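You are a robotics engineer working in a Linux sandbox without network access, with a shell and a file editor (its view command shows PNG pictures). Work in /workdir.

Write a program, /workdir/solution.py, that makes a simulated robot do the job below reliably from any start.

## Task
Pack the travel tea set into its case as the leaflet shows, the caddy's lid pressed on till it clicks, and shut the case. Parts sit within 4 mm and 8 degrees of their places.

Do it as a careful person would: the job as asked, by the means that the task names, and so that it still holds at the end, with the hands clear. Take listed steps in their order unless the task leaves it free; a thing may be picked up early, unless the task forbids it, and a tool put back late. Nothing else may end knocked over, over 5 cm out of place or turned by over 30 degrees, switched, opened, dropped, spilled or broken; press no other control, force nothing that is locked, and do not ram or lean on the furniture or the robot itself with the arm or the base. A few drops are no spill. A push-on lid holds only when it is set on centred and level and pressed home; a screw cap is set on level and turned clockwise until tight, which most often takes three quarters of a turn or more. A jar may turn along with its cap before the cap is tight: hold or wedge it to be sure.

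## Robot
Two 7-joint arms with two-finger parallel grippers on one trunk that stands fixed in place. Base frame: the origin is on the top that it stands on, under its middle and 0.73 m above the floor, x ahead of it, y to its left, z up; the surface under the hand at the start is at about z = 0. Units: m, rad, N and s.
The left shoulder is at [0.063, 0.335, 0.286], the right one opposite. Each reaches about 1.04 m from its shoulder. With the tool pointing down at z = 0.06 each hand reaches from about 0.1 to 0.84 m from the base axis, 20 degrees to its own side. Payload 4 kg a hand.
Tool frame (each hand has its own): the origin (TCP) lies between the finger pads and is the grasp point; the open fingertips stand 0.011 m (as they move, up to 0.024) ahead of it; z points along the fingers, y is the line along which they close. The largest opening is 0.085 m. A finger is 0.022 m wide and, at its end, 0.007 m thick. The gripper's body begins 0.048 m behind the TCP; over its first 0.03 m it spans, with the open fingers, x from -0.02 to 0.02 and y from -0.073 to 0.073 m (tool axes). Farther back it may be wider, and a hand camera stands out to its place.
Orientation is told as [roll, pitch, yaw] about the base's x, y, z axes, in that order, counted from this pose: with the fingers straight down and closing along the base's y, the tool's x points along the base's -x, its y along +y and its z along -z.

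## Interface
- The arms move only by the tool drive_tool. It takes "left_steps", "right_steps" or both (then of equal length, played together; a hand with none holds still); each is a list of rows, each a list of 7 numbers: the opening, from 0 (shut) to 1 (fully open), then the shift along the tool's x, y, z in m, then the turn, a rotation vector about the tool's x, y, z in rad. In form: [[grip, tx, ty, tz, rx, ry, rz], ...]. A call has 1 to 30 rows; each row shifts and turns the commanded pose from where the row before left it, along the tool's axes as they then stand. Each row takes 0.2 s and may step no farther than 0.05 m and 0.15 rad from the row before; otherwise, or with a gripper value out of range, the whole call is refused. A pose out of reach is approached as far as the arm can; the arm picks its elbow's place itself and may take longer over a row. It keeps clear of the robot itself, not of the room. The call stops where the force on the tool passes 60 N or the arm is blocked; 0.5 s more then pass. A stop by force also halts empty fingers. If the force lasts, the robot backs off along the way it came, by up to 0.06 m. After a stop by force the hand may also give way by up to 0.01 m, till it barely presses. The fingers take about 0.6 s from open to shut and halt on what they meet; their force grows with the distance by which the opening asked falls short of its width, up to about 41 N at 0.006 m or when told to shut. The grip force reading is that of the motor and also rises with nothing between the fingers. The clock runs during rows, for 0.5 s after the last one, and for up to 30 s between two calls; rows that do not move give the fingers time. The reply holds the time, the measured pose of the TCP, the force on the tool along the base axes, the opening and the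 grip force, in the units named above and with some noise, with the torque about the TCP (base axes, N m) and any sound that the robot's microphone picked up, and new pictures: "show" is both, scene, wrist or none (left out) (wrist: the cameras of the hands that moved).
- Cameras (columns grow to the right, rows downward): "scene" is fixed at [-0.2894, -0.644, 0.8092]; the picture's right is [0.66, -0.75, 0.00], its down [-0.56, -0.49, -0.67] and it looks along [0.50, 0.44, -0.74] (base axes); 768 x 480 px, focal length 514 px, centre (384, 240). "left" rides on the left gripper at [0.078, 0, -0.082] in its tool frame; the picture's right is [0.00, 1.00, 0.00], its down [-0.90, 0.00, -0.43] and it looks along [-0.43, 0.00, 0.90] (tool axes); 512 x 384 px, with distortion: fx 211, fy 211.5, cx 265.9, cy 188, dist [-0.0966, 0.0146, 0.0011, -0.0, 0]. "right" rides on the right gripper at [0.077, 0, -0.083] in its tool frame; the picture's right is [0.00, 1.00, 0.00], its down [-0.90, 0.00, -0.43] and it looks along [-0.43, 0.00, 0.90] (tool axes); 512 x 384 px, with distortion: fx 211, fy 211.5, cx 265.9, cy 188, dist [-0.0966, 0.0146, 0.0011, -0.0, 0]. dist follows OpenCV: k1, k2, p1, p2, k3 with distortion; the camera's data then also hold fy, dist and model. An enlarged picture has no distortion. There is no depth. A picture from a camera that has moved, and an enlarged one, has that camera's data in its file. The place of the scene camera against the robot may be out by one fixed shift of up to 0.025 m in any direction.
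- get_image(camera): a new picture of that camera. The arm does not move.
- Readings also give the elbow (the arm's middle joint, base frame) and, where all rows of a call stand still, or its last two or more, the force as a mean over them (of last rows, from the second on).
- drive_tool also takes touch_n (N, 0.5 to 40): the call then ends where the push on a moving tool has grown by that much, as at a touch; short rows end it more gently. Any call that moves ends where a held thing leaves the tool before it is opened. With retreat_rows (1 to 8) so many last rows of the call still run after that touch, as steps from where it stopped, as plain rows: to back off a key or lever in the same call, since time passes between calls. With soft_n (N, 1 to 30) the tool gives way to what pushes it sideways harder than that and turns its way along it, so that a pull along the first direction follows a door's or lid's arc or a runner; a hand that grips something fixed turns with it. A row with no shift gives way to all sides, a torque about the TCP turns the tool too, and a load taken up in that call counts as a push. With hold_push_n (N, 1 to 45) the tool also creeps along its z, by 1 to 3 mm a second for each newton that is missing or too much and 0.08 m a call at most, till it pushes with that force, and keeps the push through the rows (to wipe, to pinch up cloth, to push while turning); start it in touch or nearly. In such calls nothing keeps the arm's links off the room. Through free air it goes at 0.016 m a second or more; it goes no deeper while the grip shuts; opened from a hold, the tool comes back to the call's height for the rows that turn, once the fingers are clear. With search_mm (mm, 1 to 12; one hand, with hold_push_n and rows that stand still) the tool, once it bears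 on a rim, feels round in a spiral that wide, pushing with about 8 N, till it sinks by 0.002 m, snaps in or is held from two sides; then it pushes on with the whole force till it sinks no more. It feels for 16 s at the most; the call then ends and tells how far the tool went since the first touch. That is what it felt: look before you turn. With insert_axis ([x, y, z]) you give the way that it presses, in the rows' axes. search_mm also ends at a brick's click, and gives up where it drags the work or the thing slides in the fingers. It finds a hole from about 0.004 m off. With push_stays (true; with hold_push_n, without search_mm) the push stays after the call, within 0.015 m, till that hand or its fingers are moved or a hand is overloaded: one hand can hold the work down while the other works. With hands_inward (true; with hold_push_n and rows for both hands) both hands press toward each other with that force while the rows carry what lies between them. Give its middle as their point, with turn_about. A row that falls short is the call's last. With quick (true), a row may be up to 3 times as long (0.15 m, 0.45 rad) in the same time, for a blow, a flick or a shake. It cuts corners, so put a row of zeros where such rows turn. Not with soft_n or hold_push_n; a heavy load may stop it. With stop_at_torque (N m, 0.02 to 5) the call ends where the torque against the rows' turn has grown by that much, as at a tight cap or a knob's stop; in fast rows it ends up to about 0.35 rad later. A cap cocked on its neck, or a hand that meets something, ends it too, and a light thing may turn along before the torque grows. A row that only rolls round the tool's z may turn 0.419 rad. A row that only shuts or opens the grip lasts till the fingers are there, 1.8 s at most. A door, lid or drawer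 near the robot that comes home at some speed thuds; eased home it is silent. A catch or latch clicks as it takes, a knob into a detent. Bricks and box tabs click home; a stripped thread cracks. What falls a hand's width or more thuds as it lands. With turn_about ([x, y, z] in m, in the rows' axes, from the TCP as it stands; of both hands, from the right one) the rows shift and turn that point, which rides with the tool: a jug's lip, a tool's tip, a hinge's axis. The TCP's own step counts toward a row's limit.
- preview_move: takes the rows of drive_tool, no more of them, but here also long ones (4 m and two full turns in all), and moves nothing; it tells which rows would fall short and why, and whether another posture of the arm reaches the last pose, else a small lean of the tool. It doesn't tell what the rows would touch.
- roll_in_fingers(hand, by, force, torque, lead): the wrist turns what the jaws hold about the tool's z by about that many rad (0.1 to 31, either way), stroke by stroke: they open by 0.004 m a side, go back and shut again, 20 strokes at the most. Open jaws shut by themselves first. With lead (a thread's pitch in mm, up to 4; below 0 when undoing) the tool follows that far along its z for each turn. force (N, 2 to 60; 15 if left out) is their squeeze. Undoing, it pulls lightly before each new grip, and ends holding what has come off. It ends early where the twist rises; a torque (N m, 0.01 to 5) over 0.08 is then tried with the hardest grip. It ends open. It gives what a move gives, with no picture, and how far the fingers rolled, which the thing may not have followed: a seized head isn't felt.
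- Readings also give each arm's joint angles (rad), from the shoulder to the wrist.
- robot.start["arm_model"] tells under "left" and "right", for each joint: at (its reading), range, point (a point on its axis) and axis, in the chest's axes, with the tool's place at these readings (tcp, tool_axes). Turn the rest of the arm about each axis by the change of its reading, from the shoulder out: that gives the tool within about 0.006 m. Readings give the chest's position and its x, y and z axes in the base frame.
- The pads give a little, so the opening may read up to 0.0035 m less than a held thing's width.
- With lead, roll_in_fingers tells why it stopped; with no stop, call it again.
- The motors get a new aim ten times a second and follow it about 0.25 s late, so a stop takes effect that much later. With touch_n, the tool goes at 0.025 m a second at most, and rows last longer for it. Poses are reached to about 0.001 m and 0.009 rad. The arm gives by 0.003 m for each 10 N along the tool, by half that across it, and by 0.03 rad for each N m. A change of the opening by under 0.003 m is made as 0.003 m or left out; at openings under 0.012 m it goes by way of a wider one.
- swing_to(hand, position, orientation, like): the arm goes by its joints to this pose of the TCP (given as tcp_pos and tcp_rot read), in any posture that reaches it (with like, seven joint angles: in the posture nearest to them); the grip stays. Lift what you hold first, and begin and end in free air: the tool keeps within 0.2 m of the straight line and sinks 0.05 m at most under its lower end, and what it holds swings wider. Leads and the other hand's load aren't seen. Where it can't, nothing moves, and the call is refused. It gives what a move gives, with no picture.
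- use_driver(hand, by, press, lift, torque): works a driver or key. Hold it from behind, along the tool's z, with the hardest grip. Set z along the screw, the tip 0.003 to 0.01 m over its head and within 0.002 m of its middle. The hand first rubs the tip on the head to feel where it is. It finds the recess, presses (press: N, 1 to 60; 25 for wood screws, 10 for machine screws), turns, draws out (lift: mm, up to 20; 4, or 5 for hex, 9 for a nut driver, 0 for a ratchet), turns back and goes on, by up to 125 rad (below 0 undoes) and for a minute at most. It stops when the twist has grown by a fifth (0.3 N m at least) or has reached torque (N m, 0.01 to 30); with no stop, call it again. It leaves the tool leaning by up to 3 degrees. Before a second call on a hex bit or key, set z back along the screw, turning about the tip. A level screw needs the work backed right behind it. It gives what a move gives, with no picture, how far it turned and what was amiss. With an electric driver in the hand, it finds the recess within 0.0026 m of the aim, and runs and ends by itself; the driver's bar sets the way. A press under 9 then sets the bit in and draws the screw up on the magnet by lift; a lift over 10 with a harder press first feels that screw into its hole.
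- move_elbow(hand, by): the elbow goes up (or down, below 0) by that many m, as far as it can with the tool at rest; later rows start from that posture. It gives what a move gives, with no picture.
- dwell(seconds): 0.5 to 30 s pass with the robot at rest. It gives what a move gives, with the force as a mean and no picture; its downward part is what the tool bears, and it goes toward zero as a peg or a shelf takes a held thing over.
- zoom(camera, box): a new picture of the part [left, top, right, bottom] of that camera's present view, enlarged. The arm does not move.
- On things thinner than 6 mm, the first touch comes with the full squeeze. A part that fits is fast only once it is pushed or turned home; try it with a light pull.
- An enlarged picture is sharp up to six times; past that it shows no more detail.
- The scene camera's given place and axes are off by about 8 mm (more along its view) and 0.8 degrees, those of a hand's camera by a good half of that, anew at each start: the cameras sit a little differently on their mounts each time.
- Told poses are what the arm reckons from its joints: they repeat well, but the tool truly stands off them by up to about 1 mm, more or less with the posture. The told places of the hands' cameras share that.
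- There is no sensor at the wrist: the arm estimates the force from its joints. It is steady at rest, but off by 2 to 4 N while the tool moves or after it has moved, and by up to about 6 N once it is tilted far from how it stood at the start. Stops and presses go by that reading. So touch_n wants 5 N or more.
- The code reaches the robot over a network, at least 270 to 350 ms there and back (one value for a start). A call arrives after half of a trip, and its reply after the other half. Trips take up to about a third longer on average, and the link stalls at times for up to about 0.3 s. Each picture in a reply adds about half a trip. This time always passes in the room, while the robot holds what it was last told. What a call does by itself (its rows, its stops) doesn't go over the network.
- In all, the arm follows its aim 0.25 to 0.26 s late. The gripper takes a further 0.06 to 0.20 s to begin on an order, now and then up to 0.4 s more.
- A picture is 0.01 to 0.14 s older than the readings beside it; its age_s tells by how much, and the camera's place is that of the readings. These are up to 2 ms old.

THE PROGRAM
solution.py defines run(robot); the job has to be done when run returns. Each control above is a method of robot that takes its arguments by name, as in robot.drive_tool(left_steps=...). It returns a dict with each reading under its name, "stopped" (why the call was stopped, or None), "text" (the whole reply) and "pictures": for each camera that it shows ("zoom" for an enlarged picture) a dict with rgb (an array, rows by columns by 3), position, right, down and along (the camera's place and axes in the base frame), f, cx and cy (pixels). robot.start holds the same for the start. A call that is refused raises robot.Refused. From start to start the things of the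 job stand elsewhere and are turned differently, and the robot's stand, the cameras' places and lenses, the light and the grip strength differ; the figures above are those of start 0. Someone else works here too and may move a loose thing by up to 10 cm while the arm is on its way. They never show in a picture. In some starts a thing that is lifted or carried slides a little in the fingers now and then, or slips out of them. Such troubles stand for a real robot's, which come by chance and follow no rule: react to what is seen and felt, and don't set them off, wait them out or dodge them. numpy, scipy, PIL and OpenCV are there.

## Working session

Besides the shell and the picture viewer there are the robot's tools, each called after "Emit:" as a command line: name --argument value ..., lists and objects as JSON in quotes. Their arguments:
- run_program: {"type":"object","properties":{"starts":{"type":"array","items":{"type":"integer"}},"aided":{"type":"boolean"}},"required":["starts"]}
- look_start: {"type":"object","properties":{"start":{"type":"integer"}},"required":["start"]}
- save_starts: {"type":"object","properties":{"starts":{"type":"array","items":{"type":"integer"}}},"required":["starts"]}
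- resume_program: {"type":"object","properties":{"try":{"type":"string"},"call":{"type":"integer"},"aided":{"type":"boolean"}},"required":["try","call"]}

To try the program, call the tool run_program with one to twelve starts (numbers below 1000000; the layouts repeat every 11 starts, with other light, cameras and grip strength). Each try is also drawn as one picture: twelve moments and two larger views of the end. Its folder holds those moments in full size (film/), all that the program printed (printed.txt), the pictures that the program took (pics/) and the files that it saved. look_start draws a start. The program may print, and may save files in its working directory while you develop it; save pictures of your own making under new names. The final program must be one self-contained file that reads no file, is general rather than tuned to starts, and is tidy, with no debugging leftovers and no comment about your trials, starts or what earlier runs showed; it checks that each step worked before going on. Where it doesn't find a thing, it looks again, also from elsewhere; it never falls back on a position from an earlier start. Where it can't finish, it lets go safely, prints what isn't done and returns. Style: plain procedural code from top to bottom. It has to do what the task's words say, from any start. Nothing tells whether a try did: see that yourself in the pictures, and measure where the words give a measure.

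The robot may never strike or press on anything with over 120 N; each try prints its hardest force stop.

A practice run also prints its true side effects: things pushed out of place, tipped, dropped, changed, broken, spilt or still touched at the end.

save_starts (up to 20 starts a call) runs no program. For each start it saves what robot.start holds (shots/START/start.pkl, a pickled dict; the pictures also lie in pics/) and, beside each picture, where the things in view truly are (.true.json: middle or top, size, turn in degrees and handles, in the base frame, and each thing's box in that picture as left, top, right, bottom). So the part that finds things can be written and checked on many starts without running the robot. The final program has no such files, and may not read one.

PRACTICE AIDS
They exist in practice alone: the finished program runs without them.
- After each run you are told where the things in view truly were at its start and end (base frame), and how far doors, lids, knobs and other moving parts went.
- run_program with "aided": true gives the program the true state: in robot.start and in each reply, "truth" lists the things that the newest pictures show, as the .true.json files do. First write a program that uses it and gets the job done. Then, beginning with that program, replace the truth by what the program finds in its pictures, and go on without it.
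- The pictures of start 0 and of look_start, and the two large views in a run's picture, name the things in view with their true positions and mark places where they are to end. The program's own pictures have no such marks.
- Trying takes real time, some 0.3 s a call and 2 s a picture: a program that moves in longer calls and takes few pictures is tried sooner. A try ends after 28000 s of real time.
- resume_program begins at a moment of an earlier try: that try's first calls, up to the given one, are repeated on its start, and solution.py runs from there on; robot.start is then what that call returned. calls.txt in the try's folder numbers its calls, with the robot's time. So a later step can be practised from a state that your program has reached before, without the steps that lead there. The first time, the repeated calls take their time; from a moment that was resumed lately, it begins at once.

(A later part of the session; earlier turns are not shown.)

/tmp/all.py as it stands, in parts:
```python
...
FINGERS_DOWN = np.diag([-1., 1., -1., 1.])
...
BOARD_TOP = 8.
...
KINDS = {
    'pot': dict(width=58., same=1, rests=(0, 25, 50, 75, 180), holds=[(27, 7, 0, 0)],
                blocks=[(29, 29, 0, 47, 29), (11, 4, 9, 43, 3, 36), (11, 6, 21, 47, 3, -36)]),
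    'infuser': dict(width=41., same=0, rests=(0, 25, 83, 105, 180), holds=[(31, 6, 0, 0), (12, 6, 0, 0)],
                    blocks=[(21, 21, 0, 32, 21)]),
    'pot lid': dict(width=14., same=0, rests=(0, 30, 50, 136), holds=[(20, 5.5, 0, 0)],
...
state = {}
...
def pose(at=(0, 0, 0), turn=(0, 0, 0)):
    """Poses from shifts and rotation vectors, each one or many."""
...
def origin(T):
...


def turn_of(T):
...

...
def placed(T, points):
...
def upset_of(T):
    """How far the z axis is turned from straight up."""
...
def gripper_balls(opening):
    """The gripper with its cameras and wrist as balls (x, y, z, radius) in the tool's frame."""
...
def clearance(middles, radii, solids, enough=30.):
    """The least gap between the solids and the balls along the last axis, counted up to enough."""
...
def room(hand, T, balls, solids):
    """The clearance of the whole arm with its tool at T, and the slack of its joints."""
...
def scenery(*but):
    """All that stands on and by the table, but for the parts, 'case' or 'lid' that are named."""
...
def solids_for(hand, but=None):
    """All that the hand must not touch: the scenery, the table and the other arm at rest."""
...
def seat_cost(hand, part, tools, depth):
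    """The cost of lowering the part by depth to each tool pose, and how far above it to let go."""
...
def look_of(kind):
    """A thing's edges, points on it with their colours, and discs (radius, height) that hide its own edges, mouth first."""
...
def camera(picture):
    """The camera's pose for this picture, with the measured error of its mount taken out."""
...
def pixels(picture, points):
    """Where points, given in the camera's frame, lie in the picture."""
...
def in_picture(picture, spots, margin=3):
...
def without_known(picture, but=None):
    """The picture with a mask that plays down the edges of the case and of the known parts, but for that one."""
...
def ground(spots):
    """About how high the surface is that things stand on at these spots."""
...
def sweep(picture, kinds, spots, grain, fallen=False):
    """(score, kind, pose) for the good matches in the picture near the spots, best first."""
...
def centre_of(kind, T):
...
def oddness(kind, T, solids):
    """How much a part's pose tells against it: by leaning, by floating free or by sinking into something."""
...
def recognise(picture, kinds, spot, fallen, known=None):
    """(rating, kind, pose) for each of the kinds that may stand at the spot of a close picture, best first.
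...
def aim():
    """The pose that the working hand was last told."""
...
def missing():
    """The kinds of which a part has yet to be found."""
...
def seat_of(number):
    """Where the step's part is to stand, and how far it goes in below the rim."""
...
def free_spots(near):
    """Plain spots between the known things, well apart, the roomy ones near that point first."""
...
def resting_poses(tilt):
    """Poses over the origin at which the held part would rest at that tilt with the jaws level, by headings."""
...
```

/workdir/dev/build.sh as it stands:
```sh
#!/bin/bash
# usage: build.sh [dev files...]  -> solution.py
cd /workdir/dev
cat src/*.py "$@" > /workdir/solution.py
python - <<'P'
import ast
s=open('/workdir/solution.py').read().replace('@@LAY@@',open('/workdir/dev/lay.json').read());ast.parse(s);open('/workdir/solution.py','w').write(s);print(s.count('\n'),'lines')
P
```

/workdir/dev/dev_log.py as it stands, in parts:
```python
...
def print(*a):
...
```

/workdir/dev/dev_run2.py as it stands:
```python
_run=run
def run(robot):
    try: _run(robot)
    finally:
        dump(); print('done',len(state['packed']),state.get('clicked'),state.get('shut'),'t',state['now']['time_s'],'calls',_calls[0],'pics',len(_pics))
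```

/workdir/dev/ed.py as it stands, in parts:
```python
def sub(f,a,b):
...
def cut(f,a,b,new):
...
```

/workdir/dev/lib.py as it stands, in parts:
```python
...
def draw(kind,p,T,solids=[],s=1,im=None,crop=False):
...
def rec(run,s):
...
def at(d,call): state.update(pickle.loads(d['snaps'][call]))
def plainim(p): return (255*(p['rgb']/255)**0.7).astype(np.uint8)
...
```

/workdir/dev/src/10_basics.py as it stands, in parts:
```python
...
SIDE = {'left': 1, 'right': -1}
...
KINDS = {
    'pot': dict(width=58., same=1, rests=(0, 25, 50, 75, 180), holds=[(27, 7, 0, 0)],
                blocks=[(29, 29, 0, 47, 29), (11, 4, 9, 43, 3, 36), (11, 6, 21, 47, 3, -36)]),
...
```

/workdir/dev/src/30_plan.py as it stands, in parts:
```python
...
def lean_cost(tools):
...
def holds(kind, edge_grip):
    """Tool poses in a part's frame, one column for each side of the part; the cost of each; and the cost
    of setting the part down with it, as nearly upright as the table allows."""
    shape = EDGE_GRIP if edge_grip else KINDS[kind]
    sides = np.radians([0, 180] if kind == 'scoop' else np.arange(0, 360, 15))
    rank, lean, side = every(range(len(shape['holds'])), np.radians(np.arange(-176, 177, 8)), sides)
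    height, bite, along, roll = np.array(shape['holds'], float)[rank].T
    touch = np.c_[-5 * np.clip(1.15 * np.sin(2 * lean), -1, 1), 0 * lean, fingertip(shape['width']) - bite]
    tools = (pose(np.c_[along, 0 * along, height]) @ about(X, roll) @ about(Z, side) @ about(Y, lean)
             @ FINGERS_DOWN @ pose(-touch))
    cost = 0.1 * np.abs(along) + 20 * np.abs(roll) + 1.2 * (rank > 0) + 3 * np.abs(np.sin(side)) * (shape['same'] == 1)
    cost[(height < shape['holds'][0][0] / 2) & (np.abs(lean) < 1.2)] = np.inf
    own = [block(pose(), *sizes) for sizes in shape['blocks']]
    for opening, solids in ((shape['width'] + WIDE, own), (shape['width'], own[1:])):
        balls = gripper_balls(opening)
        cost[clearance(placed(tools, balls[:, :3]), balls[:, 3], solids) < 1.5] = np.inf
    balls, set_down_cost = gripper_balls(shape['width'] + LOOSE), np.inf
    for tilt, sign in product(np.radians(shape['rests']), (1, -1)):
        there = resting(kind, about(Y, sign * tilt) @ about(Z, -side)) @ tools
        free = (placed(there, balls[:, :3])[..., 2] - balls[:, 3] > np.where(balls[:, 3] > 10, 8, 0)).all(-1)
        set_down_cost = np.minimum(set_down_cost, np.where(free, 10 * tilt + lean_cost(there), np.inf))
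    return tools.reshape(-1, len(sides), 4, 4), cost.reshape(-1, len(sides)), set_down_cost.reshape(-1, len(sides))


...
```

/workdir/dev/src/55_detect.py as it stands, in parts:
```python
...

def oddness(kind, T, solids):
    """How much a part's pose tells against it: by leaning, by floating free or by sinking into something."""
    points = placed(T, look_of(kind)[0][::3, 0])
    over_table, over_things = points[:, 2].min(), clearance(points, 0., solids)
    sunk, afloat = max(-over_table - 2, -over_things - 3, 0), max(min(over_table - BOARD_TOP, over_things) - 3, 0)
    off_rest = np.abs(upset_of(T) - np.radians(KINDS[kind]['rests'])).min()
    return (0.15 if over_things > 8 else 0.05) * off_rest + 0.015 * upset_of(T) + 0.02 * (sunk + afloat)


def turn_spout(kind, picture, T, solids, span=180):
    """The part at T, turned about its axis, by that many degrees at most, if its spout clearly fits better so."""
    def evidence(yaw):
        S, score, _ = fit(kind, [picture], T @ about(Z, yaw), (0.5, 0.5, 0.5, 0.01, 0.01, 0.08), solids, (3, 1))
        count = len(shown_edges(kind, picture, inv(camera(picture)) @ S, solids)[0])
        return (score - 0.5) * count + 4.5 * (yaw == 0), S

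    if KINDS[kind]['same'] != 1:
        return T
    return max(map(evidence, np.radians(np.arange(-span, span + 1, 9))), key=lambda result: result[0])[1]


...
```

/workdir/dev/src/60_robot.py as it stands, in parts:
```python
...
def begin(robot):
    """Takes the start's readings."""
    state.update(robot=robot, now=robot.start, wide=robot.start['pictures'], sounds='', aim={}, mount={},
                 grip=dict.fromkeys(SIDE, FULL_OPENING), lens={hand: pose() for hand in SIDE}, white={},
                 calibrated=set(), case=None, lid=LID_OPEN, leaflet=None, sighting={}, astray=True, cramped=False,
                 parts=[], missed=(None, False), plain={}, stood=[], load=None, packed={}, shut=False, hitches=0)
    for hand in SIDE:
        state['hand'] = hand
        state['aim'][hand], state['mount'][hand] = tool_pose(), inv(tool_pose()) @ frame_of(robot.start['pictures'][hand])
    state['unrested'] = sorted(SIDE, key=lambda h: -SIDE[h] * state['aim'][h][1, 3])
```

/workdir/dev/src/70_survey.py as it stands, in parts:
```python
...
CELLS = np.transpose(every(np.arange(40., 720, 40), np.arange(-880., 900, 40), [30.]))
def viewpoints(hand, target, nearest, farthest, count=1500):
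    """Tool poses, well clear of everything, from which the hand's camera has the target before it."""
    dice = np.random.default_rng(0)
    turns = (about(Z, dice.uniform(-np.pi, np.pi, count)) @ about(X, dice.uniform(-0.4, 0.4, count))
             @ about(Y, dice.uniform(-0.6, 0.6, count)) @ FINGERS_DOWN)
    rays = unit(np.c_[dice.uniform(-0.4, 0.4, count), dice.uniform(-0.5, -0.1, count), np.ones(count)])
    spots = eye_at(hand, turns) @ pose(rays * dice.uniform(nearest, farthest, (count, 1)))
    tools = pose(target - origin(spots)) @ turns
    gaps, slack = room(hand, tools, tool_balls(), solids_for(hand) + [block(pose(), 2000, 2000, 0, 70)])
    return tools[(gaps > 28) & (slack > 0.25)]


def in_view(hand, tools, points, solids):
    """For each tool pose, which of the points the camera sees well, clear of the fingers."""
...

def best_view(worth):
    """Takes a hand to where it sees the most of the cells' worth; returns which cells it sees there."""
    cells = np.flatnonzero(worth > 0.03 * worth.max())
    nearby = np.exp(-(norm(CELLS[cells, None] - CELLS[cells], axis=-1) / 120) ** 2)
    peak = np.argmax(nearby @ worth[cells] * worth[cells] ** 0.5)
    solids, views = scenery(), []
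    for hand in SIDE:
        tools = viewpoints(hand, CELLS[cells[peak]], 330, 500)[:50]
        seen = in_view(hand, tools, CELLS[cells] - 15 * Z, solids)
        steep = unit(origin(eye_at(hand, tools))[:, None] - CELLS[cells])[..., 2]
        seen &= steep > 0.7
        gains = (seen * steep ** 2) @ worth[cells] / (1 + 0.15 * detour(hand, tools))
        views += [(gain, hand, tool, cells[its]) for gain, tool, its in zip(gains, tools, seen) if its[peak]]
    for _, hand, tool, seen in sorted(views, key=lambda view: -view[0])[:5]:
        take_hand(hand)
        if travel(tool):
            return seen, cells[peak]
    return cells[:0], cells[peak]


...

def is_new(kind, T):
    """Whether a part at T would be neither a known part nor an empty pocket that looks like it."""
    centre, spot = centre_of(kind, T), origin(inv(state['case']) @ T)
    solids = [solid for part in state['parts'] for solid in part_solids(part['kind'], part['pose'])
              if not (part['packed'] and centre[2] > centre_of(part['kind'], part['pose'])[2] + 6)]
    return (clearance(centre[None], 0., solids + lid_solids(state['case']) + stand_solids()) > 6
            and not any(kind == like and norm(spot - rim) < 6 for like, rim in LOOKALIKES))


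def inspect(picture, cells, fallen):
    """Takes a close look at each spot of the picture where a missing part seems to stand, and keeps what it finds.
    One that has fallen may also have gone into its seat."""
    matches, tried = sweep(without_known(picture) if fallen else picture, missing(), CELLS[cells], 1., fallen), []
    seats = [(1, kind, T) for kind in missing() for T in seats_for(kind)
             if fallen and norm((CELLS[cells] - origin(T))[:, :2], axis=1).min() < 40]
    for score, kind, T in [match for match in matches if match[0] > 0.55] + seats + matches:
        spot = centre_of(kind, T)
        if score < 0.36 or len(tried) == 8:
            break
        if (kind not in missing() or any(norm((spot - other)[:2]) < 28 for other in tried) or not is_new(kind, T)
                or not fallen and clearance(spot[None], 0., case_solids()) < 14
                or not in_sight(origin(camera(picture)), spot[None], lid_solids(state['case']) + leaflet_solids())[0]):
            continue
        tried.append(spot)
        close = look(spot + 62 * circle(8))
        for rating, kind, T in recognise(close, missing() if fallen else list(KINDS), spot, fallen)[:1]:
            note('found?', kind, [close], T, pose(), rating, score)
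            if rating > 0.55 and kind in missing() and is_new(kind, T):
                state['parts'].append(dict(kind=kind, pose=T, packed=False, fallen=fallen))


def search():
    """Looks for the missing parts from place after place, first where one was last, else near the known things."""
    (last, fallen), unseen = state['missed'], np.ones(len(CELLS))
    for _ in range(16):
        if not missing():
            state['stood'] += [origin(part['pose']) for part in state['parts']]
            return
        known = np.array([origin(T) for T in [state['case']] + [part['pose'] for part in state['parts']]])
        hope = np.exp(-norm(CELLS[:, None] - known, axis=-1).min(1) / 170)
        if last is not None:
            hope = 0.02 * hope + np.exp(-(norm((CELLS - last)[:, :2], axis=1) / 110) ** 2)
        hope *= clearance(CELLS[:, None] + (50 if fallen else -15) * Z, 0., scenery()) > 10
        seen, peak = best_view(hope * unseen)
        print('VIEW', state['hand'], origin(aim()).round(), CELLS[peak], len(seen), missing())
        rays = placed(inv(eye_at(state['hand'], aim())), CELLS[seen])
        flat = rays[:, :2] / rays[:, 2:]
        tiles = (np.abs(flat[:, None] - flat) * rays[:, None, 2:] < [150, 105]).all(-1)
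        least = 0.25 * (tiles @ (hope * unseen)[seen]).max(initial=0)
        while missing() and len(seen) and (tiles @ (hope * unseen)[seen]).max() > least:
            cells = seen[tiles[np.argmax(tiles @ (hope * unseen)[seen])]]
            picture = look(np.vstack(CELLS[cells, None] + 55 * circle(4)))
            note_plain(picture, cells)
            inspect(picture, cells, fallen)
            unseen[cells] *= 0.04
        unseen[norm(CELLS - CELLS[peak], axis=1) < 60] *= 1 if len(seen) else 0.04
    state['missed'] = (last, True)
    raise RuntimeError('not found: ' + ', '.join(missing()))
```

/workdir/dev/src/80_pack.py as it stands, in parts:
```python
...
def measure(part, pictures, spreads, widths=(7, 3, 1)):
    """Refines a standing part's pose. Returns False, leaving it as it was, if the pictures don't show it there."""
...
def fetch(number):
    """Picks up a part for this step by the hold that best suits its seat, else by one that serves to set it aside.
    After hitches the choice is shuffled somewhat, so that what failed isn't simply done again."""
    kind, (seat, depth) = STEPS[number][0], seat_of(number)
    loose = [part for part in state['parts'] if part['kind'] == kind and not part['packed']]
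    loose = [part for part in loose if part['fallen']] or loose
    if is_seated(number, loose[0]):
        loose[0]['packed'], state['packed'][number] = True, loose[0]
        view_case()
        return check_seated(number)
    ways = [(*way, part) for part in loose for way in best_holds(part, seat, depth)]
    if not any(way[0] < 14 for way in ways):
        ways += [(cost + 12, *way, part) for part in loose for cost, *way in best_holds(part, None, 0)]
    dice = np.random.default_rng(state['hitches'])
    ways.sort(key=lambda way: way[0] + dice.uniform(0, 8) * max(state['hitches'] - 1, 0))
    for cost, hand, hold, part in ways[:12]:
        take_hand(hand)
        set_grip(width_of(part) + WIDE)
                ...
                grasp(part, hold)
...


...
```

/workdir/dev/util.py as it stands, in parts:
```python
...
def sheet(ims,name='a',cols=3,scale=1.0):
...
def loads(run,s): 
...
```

```bash
cd /workdir; grep -v "^  " runs/024_start44/log.txt | head -60; cat dev/lib.py
```

```text
SWUNG TO (np.float64(0.6240104065878368), np.float64(0.006656672833534266)) [-0.99  0.16  0.02  1.45 -0.01  1.54  0.  ] [-1.    0.16  0.    1.45  0.    1.53 -0.  ]
SWUNG TO (np.float64(0.6757410884207289), np.float64(0.0032469852243389658)) [-0.98  0.16  0.04  1.45 -0.01  1.53  0.01] [-1.    0.16  0.    1.45  0.    1.53  0.  ]
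CAL right 5 [ 7.3 -0.7  9.5  1.9  0.  13.1 -1.2  8.8 -6.5] 0.87
CAL left 5 [ 1.1  1.6  7.3  1.3 -1.2  4.3 -5.  -1.6 -9. ] 0.87
VIEW left [187. -84. 434.] [ 120. -160.   30.] 69 ['pot', 'infuser', 'pot lid', 'pitcher', 'caddy', 'caddy lid', 'cup', 'scoop']
UNWIND #76 0.82 20 [ 0.04 -0.35 -0.47  1.77 -0.08  1.46  1.4 ] [ 0.86 -0.3   0.    1.78  0.15  1.47  1.03]
SWUNG TO (np.float64(1.0941412106736852), np.float64(0.0006196876976891721)) [ 0.85 -0.3   0.    1.78  0.14  1.47  1.04] [ 0.86 -0.3   0.    1.78  0.15  1.47  1.03]
VIEW right [ 341. -375.  412.] [ 360. -440.   30.] 168 ['infuser', 'caddy', 'caddy lid', 'cup', 'scoop']
VIEW right [174. 225. 444.] [200. 160.  30.] 134 ['infuser', 'cup', 'scoop']
VIEW right [ 196. -499.  443.] [ 120. -480.   30.] 52 ['scoop']
HITCH-DROP pot [267. -30. 150.]
VIEW right [221.  60. 291.] [280. -40.  30.] 53 ['pot']
HITCH-FOUND pot [-198.    3.   24.] upset 179 truth (3, 180)
FETCH pot right 31.6 44 136
ASIDE 1000.4 [120. -40.  47.] 180.0 43.65112323101668
FETCH pot right 31.6 44 136
ASIDE 1000.6 [120. -40.  47.] 180.0 43.24579044349173
FETCH pot right 31.6 44 136
ASIDE 1000.5 [120. -40.  47.] 180.0 43.63314913514513
FETCH pot right 31.6 44 136
ASIDE 1000.5 [120. -40.  47.] 180.0 43.54731206810298
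FETCH pot right 31.6 44 136
ASIDE 1000.6 [120. -40.  47.] 180.0 43.395943762205924
FETCH pot right 31.5 44 136
ASIDE 1000.6 [120. -40.  47.] 180.0 43.662524820180295
FETCH pot right 31.5 44 136
ASIDE 1000.6 [120. -40.  47.] 180.0 43.115341052391116
FETCH pot right 31.6 44 136
ASIDE 1000.5 [120. -40.  47.] 180.0 43.34673179348482
FETCH pot right 31.5 44 136
ASIDE 1000.5 [120. -40.  47.] 180.0 43.428023491797624
FETCH pot right 31.6 44 136
OFF 3.06489388143164 0.004954703535879709 [ 0.88  0.95 -0.36  1.51  0.    1.43 -0.43]
ASIDE 1000.4 [120. -40.  47.] 180.0 43.170405145440085
FETCH pot right 31.6 44 136
ASIDE 1000.4 [120. -40.  47.] 180.0 43.90303638328765
FETCH pot right 31.5 44 136
ASIDE 1000.4 [120. -40.  47.] 180.0 43.1999884245161
FETCH pot right 31.5 44 136
ASIDE 1000.4 [120. -40.  47.] 180.0 43.37001792232143
FETCH pot right 31.6 44 136
ASIDE 1000.4 [120. -40.  47.] 180.0 43.536933854377395
FETCH pot right 31.6 44 136
ASIDE 1000.5 [120. -40.  47.] 180.0 43.53046500239662
FETCH pot right 31.6 44 136
ASIDE 1000.5 [120. -40.  47.] 180.0 43.54496375554015
FETCH pot right 31.5 44 136
ASIDE 1000.5 [120. -40.  47.] 180.0 43.67328750856991
FETCH pot right 31.5 44 136
OFF 2.998406751271967 0.005107153210826064 [ 0.89  0.97 -0.34  1.51  0.    1.41 -0.4 ]
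ASIDE 1000.6 [120. -40.  47.] 180.0 43.64492502889287
FETCH pot right 31.6 44 136
ASIDE 1000.4 [120. -40.  47.] 180.0 43.40924627292217
FETCH pot right 31.6 44 136
ASIDE 1000.6 [120. -40.  47.] 180.0 43.31022060800239
OFF 2.8966500836468683 0.003006550620658211 [-0.18  0.    0.23  2.03  0.02  1.39  0.08]
Not done: pack the pot, pack the infuser, pack the pot lid, pack the pitcher, pack the caddy, pack the caddy lid, pack the cup, pack the cup, pack the cup, pack the cup, pack the scoop, shut the case
done 0 None False t 858.3 calls 450 pics 130
import glob,json,time,sys,pickle
exec(compile(''.join(open(f).read() for f in sorted(glob.glob('/workdir/dev/src/*.py'))),'/tmp/all.py','exec'))
open('/tmp/all.py','w').write(''.join(open(f).read() for f in sorted(glob.glob('/workdir/dev/src/*.py'))))
from util import load,loads,sheet,truth_of,STARTS
np.set_printoptions(precision=2,suppress=True,linewidth=200)
NAMES={'little clay pot':('pot',23.5),'infuser basket':('infuser',16),'clay pot lid':('pot lid',12.2),'glass tea pitcher':('pitcher',31),'small tea caddy':('caddy',28),'caddy lid':('caddy lid',8),'small clay cup':('cup',16),'bamboo tea scoop':('scoop',7.5)}
MID={k:h for k,h in NAMES.values()}
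def conv(p):
    eye=np.eye(4);eye[:3,:3]=np.c_[p['right'],p['down'],p['along']];eye[:3,3]=np.array(p['position'])*1e3
    u,_,v=np.linalg.svd(eye[:3,:3]);eye[:3,:3]=u@v
    T=p['tool'].copy();T[:3,3]*=1e3
    return dict(eye=eye,hand=p['hand'],f=p['f'],centre=np.array([p['cx'],p['cy']]),rgb=p['rgb'].astype(np.float32),fingers=finger_solids(T,p['opening']*1e3),tag=p['tag'],tool=T,truth=p.get('truth'))
def load_truth(tr):
    bs=[t for t in tr if 'board' in t['name']]
    boards=[pose(np.array(t['centre'])*1e3,Z*np.radians(t.get('yaw',0))) for t in bs]
    state.update(parts=[],packed={},load=None,hand='left',lid=LID_OPEN,aim={h:rest_pose(h) for h in SIDE},leaflet=None)
    for t in tr:
        c=np.array(t['centre'])*1e3;yaw=np.radians(t.get('yaw',0))
        if t['name']=='travel tea case': state['case']=pose(c*[1,1,0],Z*yaw)
        elif 'leaflet' in t['name']: state['leaflet']=pose(c*[1,1,0],Z*yaw)@shift(Y,-96.5)
        elif t['name'] in NAMES:
            k,h=NAMES[t['name']];i=np.argmin([norm(origin(b)-c) for b in boards]);b=boards[i]
            l=origin(inv(b)@pose(c));a=np.argmax(np.abs(l[:2])-np.array(bs[i]['size'][:2])*500);out=b[:3,a]*np.sign(l[a])
            state['parts'].append(dict(kind=k,pose=pose(c,np.cross(Z,out)*np.radians(t.get('tilt',0)))@about(Z,yaw)@shift(Z,-h),packed=False,truth=t))
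def draw(kind,p,T,solids=[],s=1,im=None,crop=False):
    if im is None: im=cv2.resize((255*(p['rgb']/255)**0.7).astype(np.uint8),None,fx=s,fy=s,interpolation=cv2.INTER_CUBIC)
    C=inv(camera(p))@T;e,_=shown_edges(kind,p,C,solids)
    if len(e)<3: return im
    a,o,st,px=edge_peaks(p,moved(C,e),1);w,_=agreement(o,st,0.2+0.4*px)
    U=(pixels(p,placed(C,e[:,0]))+0.5)*s-0.5
    for u,ww in zip(U,w): cv2.circle(im,tuple((u*16).astype(int)),14,(0,255,0) if ww>0.5 else (255,0,0),-1,cv2.LINE_AA,4)
    if crop:
        c=(U.min(0)+U.max(0))/2;r=(U.max(0)-U.min(0)).max()*0.58
        im=cv2.warpAffine(im,np.array([[crop/2/r,0,crop/2-c[0]*crop/2/r],[0,crop/2/r,crop/2-c[1]*crop/2/r]]),(crop,crop),flags=cv2.INTER_CUBIC)
    return im
def setup(s,run='008'):
    d=loads(run,s);load_truth(truth_of(d));lens,res=pickle.load(open('/workdir/dev/lens.pkl','rb'))[s]
    state['lens']=lens;state['case']=res['right'];return d
def part_pics(d,part):
    t=part['truth'];o=[]
    for p in d['pics']:
        if p['tag'].startswith('part '+t['name']):
            c=conv(p);u=pixels(c,placed(inv(camera(c)),np.array([t['centre']])*1e3))[0]
            if norm(u-[256,192])<70: o.append(c)
    return o
def rec(run,s):
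    d=pickle.load(open(f'/workdir/runs/{run}_start{s}/out.pkl','rb'))
    for p in d['pics']: p['rgb']=cv2.imdecode(p['rgb'],1).astype(np.float32);p['fingers']=finger_solids(p['tool'],p['opening'])
    return d
def at(d,call): state.update(pickle.loads(d['snaps'][call]))
def plainim(p): return (255*(p['rgb']/255)**0.7).astype(np.uint8)
def label(im,t): cv2.putText(im,str(t),(4,16),0,0.55,(255,255,0),1,cv2.LINE_AA); return im
def show_notes(d,sel,cols=3,s=1,name='a'):
    ims=[]
    for n in d['notes']:
        if sel(n):
            state.update(pickle.loads(n['state']))
            for i in n['pics']: ims.append(label(draw(n['kind'],d['pics'][i],n['T'],[],s),f"{i} {n['what']} {n['kind']} {n['score']:.2f}"))
    sheet(ims,name,cols)
def note(*a): pass
```

```bash
cd /workdir/dev; export OMP_NUM_THREADS=1; cat > /tmp/t30.py <<'E'
from lib import *
_calls=[0]
d=rec('024',44)
# find first call with load after the drop
ks=sorted(d['snaps'])
for k in ks:
    s=pickle.loads(d['snaps'][k])
    if s['load'] and k>105 and upset_of(s['load']['pose'])<1.5: break
print(k);at(d,k+3)
state['now']={}
load=state['load'];print(origin(load['pose']),np.degrees(turn_of(load['pose'])))
globals()['tool_pose']=aim
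seat,depth=seat_of(0)
print(free_spots(origin(aim()+seat)/2))
for tilt in np.radians([50,75,90,100]):
    poses=resting_poses(tilt)
    for spot in free_spots(origin(aim()+seat)/2)[:3]:
        places=pose(spot)@poses;tools=places@inv(load['pose'])
        c,drop=seat_cost(state['hand'],load,tools,8)
        g,sl=room(state['hand'],tools,gripper_balls(66),solids_for(state['hand']))
        print(np.degrees(tilt),spot,np.isfinite(c).sum(),np.degrees(upset_of(tools@FINGERS_DOWN))[[0,24]],origin(tools)[[0,24],2],drop[[0,24]],g.max(),sl.max(),((g>1.3)&(sl>0)).sum())
E
python /tmp/t30.py 2>&1 | tail -30 || true; cp /tmp/t30.py t30.py; python t30.py 2>&1 | tail -30
```

```text
Traceback (most recent call last):
  File "/tmp/t30.py", line 1, in <module>
    from lib import *
ModuleNotFoundError: No module named 'lib'
131
[-13.59  -1.4   -6.94] [ 0.23 43.65  0.7 ]
[array([280., -40.,   0.]), array([120., -40.,   0.]), array([  80., -120.,    0.]), array([  80., -200.,    0.]), array([ 280., -520.,    8.]), array([ 200., -520.,    8.]), array([ 80., 240.,   0.])]
50.0 [280. -40.   0.] 0 [173.65  86.35] [30.   28.44] [0. 0.] -1.0 0.3906707118785726 0
50.0 [120. -40.   0.] 0 [173.65  86.35] [30.   28.44] [0. 0.] -1.0 0.3958101748410243 0
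50.0 [  80. -120.    0.] 0 [173.65  86.35] [30.   28.44] [0. 0.] -1.0 0.41855017366481384 0
75.0 [280. -40.   0.] 0 [148.65  61.35] [38.81 41.97] [0. 0.] 19.683387389261952 0.011846596885670024 1
75.0 [120. -40.   0.] 0 [148.65  61.35] [38.81 41.97] [0. 0.] 15.799345459357717 0.0754812490017196 0
75.0 [  80. -120.    0.] 0 [148.65  61.35] [38.81 41.97] [0. 0.] 15.846269060450858 0.0664745444886603 1
90.0 [280. -40.   0.] 4 [133.65  46.35] [41.75 51.13] [0. 0.] 18.552105785940313 0.07513718663160951 4
90.0 [120. -40.   0.] 0 [133.65  46.35] [41.75 51.13] [0. 0.] 29.539173184728057 -0.04228817370162652 0
90.0 [  80. -120.    0.] 0 [133.65  46.35] [41.75 51.13] [0. 0.] 29.539173184728057 0.13771352294655026 0
100.0 [280. -40.   0.] 5 [123.65  36.35] [44.3  55.33] [0. 0.] 19.987507740548036 0.17869103337486303 5
100.0 [120. -40.   0.] 2 [123.65  36.35] [44.3  55.33] [0. 0.] 30.0 0.03314049630142568 2
100.0 [  80. -120.    0.] 0 [123.65  36.35] [44.3  55.33] [0. 0.] 30.0 1.522090386722282 0
```

```bash
cd /workdir/dev; cat ed.py; cat > /tmp/e1.py <<'E'
from ed import *
sub('10_basics.py',"rests=(0, 25, 50, 75, 180)","rests=(0, 25, 50, 75, 95, 180)")
sub('30_plan.py',"""        set_down_cost = np.minimum(set_down_cost, np.where(free, 10 * tilt + lean_cost(there), np.inf))""",
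"""        free &= upset_of(there @ FINGERS_DOWN) < 0.85
        set_down_cost = np.minimum(set_down_cost, np.where(free, 10 * tilt + lean_cost(there), np.inf))""")
sub('70_survey.py',"""    dice = np.random.default_rng(0)
    turns""","""    dice = state['dice']
    turns""")
sub('80_pack.py',"""    dice = np.random.default_rng(state['hitches'])
    ways.sort(key=lambda way: way[0] + dice.uniform(0, 8)""","""    ways.sort(key=lambda way: way[0] + state['dice'].uniform(0, 8)""")
sub('60_robot.py',"shut=False, hitches=0)","shut=False, hitches=0,\n                 dice=np.random.default_rng(0))")
sub('70_survey.py',"def best_view(worth):","def best_view(worth, solids):")
sub('70_survey.py',"""    solids, views = scenery(), []
    for hand in SIDE:
        tools = viewpoints(hand, CELLS[cells[peak]], 330, 500)[:50]
        seen = in_view(hand, tools, CELLS[cells] - 15 * Z, solids)""","""    spots, views = CELLS[cells] * [1, 1, 0] + np.outer(ground(CELLS[cells]) + 11, Z), []
    for hand in SIDE:
        tools = viewpoints(hand, CELLS[cells[peak]], 330, 500)[:50]
        seen = in_view(hand, tools, spots, solids)""")
sub('70_survey.py',"seen, peak = best_view(hope * unseen)","seen, peak = best_view(hope * unseen, scenery(*state['parts'] * fallen))")
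sub('70_survey.py',"""    matches, tried = sweep(without_known(picture) if fallen""","""    for part in state['parts'] * fallen:
        if not part['packed'] and norm((CELLS[cells] - origin(part['pose']))[:, :2], axis=1).min() < 30:
            if not measure(part, [picture], (4, 4, 1, 0.03, 0.03, 0.1)):
                state['parts'] = [other for other in state['parts'] if other is not part]
    matches, tried = sweep(without_known(picture) if fallen""")
sub('70_survey.py',"""    One that has fallen may also have gone into its seat.""","""    One that has fallen may also have gone into its seat, or have knocked others from where they were.""")
sub('70_survey.py',"""              if not (part['packed'] and centre[2] > centre_of(part['kind'], part['pose'])[2] + 6)]""",
"""              if not (fallen and centre[2] > centre_of(part['kind'], part['pose'])[2] + 6)]""")
sub('70_survey.py',"def is_new(kind, T):","def is_new(kind, T, fallen):")
sub('70_survey.py',"or not is_new(kind, T)\n","or not is_new(kind, T, fallen)\n")
sub('70_survey.py',"and is_new(kind, T):","and is_new(kind, T, fallen):")
E
python /tmp/e1.py 2>&1 || (cp /tmp/e1.py . && python e1.py); grep -n "is_new" src/*.py; cat tf.sh; sed -n 1,60p tfall.py
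```

```text
def sub(f,a,b):
    f='/workdir/dev/src/'+f if not f.startswith('/') else f
    s=open(f).read(); assert s.count(a)==1,(f,a,s.count(a)); open(f,'w').write(s.replace(a,b))
def cut(f,a,b,new):
    f='/workdir/dev/src/'+f if not f.startswith('/') else f
    s=open(f).read(); assert s.count(a)==1,(f,a,s.count(a)); i=s.index(a); j=s.index(b,i+1) if b else len(s); open(f,'w').write(s[:i]+new+s[j:])
Traceback (most recent call last):
  File "/tmp/e1.py", line 1, in <module>
    from ed import *
ModuleNotFoundError: No module named 'ed'
src/70_survey.py:178:def is_new(kind, T, fallen):
src/70_survey.py:201:        if (kind not in missing() or any(norm((spot - other)[:2]) < 28 for other in tried) or not is_new(kind, T, fallen)
src/70_survey.py:209:            if rating > 0.55 and kind in missing() and is_new(kind, T, fallen):
cd /workdir/dev; export OMP_NUM_THREADS=1 OPENBLAS_NUM_THREADS=1; python tf.py 0 & python tf.py 1; wait; python tf2.py $@
# offline: can a part that lies anywhere be taken?
from lib import *
import lib
L=json.load(open('layouts.json'));rng=np.random.default_rng(int(sys.argv[1]));R={}
for it in range(int(sys.argv[2])):
    k=rng.choice(list(L));load_truth(L[k]['things']);state['hitches']=0
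    n=int(rng.choice([0,1,3,4,6,7,8,9]));kind=STEPS[n][0]
    for i in range(n):
        p=[p for p in state['parts'] if p['kind']==STEPS[i][0] and not p['packed']][0];p.update(pose=state['case']@pose(STEPS[i][1]),packed=True);state['packed'][i]=p
    p=[p for p in state['parts'] if p['kind']==kind and not p['packed']][0];seat,depth=seat_of(n);home=origin(p['pose'])
    tilt=rng.choice(KINDS[kind]['rests'],p=[.3,.55,.15])
    while True:
        s=home+(origin(seat)-home)*rng.uniform()+rng.normal(0,50,3);s[2]=0
        s[2]=26 if ground(s[None])[0]>8 else 0
        R0=about(Z,rng.uniform(0,7))@about(Y,np.radians(tilt))@about(Z,rng.uniform(0,7) if kind!='pot' else np.pi/2+rng.uniform(-.5,.5))
        T=pose(s)@shift(Z,-placed(R0,look_of(kind)[0][:,0])[:,2].min(initial=0))@R0
        pts=placed(T,look_of(kind)[0][::3,0])
        if clearance(pts,0.,scenery(p))>-0.1: break
    p['pose']=T;t0=time.time();w=best_holds(p,seat,depth);w2=best_holds(p,None,0)
    r='direct' if w and w[0][0]<14 else 'relay' if w2 else 'NONE';R.setdefault((tilt>0)+(tilt>170)*1+0,[]).append(r)
    if r=='NONE':
        g={nm:round(float(clearance(pts,0.,so,99.))) for nm,so in dict(leaf=leaflet_solids(),lid=lid_solids(state['case']),case=case_solids(),stand=stand_solids(),parts=[x for q in state['parts'] if q is not p for x in part_solids(q['kind'],q['pose'])]).items()}
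        print(k,n,kind,tilt,s.round(),{a:b for a,b in g.items() if b<40},'%.1fs'%(time.time()-t0))
for k,v in R.items(): print(k,{x:v.count(x) for x in set(v)})
```

```bash
cd /workdir/dev; export OMP_NUM_THREADS=1; grep -n -A12 "HITCH-DROP infuser" ../runs/024_start47/log.txt | head -40; cat > t31.py <<'E'
from lib import *
_calls=[0]
d=rec('024',47)
ims=[]
for p in d['pics']:
    if p['call']>150 and len(ims)<6:
        at(d,p['call']-1)
        t=[t for t in p['truth'] or [] if t['name']=='infuser basket']
        if not t or t[0]['centre'][2]<0.035 or state['load'] or 'infuser' not in missing(): continue
        c=np.array(t[0]['centre'])*1e3
        u=pixels(p,placed(inv(camera(p)),c[None]))[0]
        if not in_picture(p,u,40): continue
        r=recognise(p,['infuser'],c,True)
        print(p['id'],p['call'],c,p['f'],[(round(x[0],2),centre_of(x[1],x[2]),np.degrees(upset_of(x[2])),oddness(x[1],x[2],scenery())) for x in r])
        ims.append(draw('infuser',p,r[0][2],[],1,None,300) if r else plainim(p)[:300,:300])
sheet(ims,'a',3)
E
python t31.py
```

```text
46:HITCH-DROP infuser [362. -14.  82.]
47-VIEW right [327.  61. 434.] [360.   0.  30.] 52 ['infuser']
48-   found? infuser #155 pic [52] [311.2 232.8   8.3] [  7.8 -71.    2.5] score 0.22 shown 0.54
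49-   found? infuser #156 pic [53] [349.9 -27.4  25. ] [-90.5   0.   -0.1] score 0.24 shown 0.52
50-   found? infuser #157 pic [54] [258.8 -27.5  20. ] [-90.5   0.1  -0.2] score 0.37 shown 0.50
51-   found? infuser #158 pic [55] [321.1 -27.3  23.2] [-91.2  -0.    0.1] score 0.35 shown 0.47
52-   found? infuser #159 pic [56] [435.2  26.   16.2] [  0.2 -90.8   0.3] score 0.35 shown 0.47
53-   found? infuser #160 pic [57] [217.9 -27.3  21.1] [-91.1   0.1  -0.1] score 0.30 shown 0.47
54-   found? infuser #161 pic [58] [415.6 183.3  18.2] [-2.6 83.2  2.6] score 0.39 shown 0.44
55-   found? infuser #162 pic [59] [434.9  74.5  17.7] [  0.1 -90.8   0.4] score 0.37 shown 0.40
56-VIEW right [327.  61. 434.] [360. -40.  30.] 0 ['infuser']
57-VIEW right [407.  21. 434.] [440. -40.  30.] 30 ['infuser']
58-   found? infuser #165 pic [61] [438.   50.8  17.9] [  0.  -83.2   0.2] score 0.38 shown 0.51
51 154 [373. -41.  39.] 503.8 [(np.float64(0.27), array([367.72, -11.48,  21.54]), np.float64(91.33687978748495), np.float64(0.21610292422161237))]
53 156 [373. -41.  39.] 1122.4 [(np.float64(0.43), array([373.71, -41.9 ,  38.43]), np.float64(78.71662373724307), np.float64(0.21691569405502006))]
60 164 [373. -41.  39.] 513.7 [(np.float64(0.32), array([379.13, -13.17,  19.89]), np.float64(87.21639245918973), np.float64(0.19479442289350213))]
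62 166 [373. -41.  39.] 1193.3 [(np.float64(0.35), array([370.9 , -12.9 ,  18.12]), np.float64(86.99297827877922), np.float64(0.17406781686913045))]
68 172 [373. -41.  39.] 1189.8 [(np.float64(0.46), array([378.25, -14.92,  19.69]), np.float64(86.79599333776305), np.float64(0.18793383162157665))]
69 173 [373. -41.  39.] 669.7 [(np.float64(0.4), array([372.97, -13.03,  20.22]), np.float64(87.05307709428918), np.float64(0.16049374194396782))]
```

View /workdir/pics/a.png

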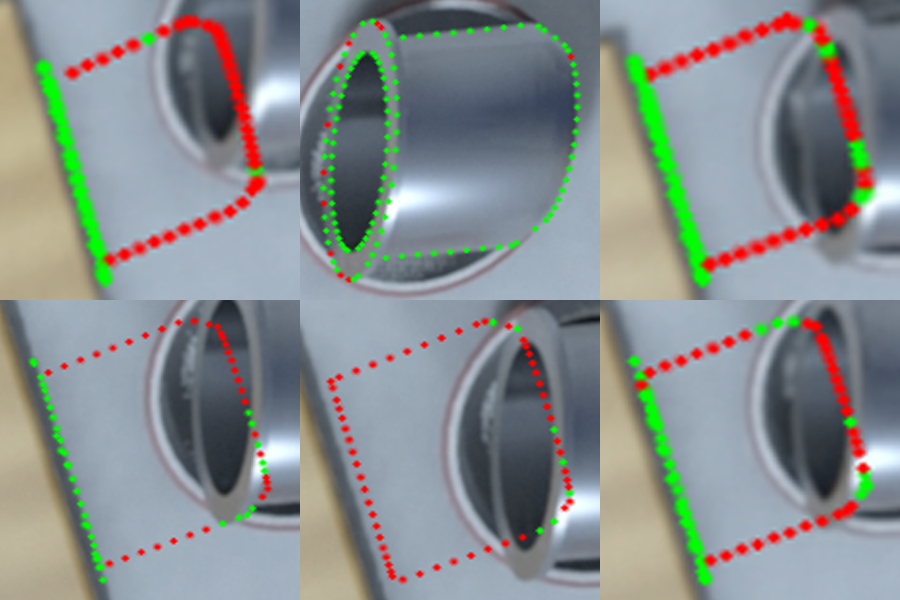

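```bash
cd /workdir/dev; export OMP_NUM_THREADS=1; cat > e1.py <<'E'
from ed import *
cut('55_detect.py','def oddness(','def turn_spout','''def oddness(kind, T, solids):
    """How much a part's pose tells against it: by leaning, by floating free or by sinking into
    something. It may lie in another part's hollow."""
    points = placed(T, look_of(kind)[0][::3, 0])
    over_table, over_things = points[:, 2].min(), clearance(points, 0., solids)
    sunk = max(-over_table - 2, -clearance(points, 0., scenery(*state['parts'])) - 3, min(-over_things - 3, 3), 0)
    afloat = max(min(over_table - BOARD_TOP, over_things) - 3, 0)
    off_rest = np.abs(upset_of(T) - np.radians(KINDS[kind]['rests'])).min()
    return (0.15 if over_things > 8 else 0.05) * off_rest + 0.015 * upset_of(T) + 0.02 * (sunk + afloat)


''')
E
python e1.py; time bash tf.sh 2>&1 | tail -20
```

```text
189 bad 7 close 2 time 1.1240845142848908
real	1m57.710s
user	3m41.284s
sys	0m2.211s
```

```bash
cd /workdir/dev
sed 's/@@FLIP@@/(0,1,2)/' dev_flip.py > /tmp/flip.py; ./build.sh dev_log.py /tmp/flip.py dev_run2.py
```

```text
2207 lines
```

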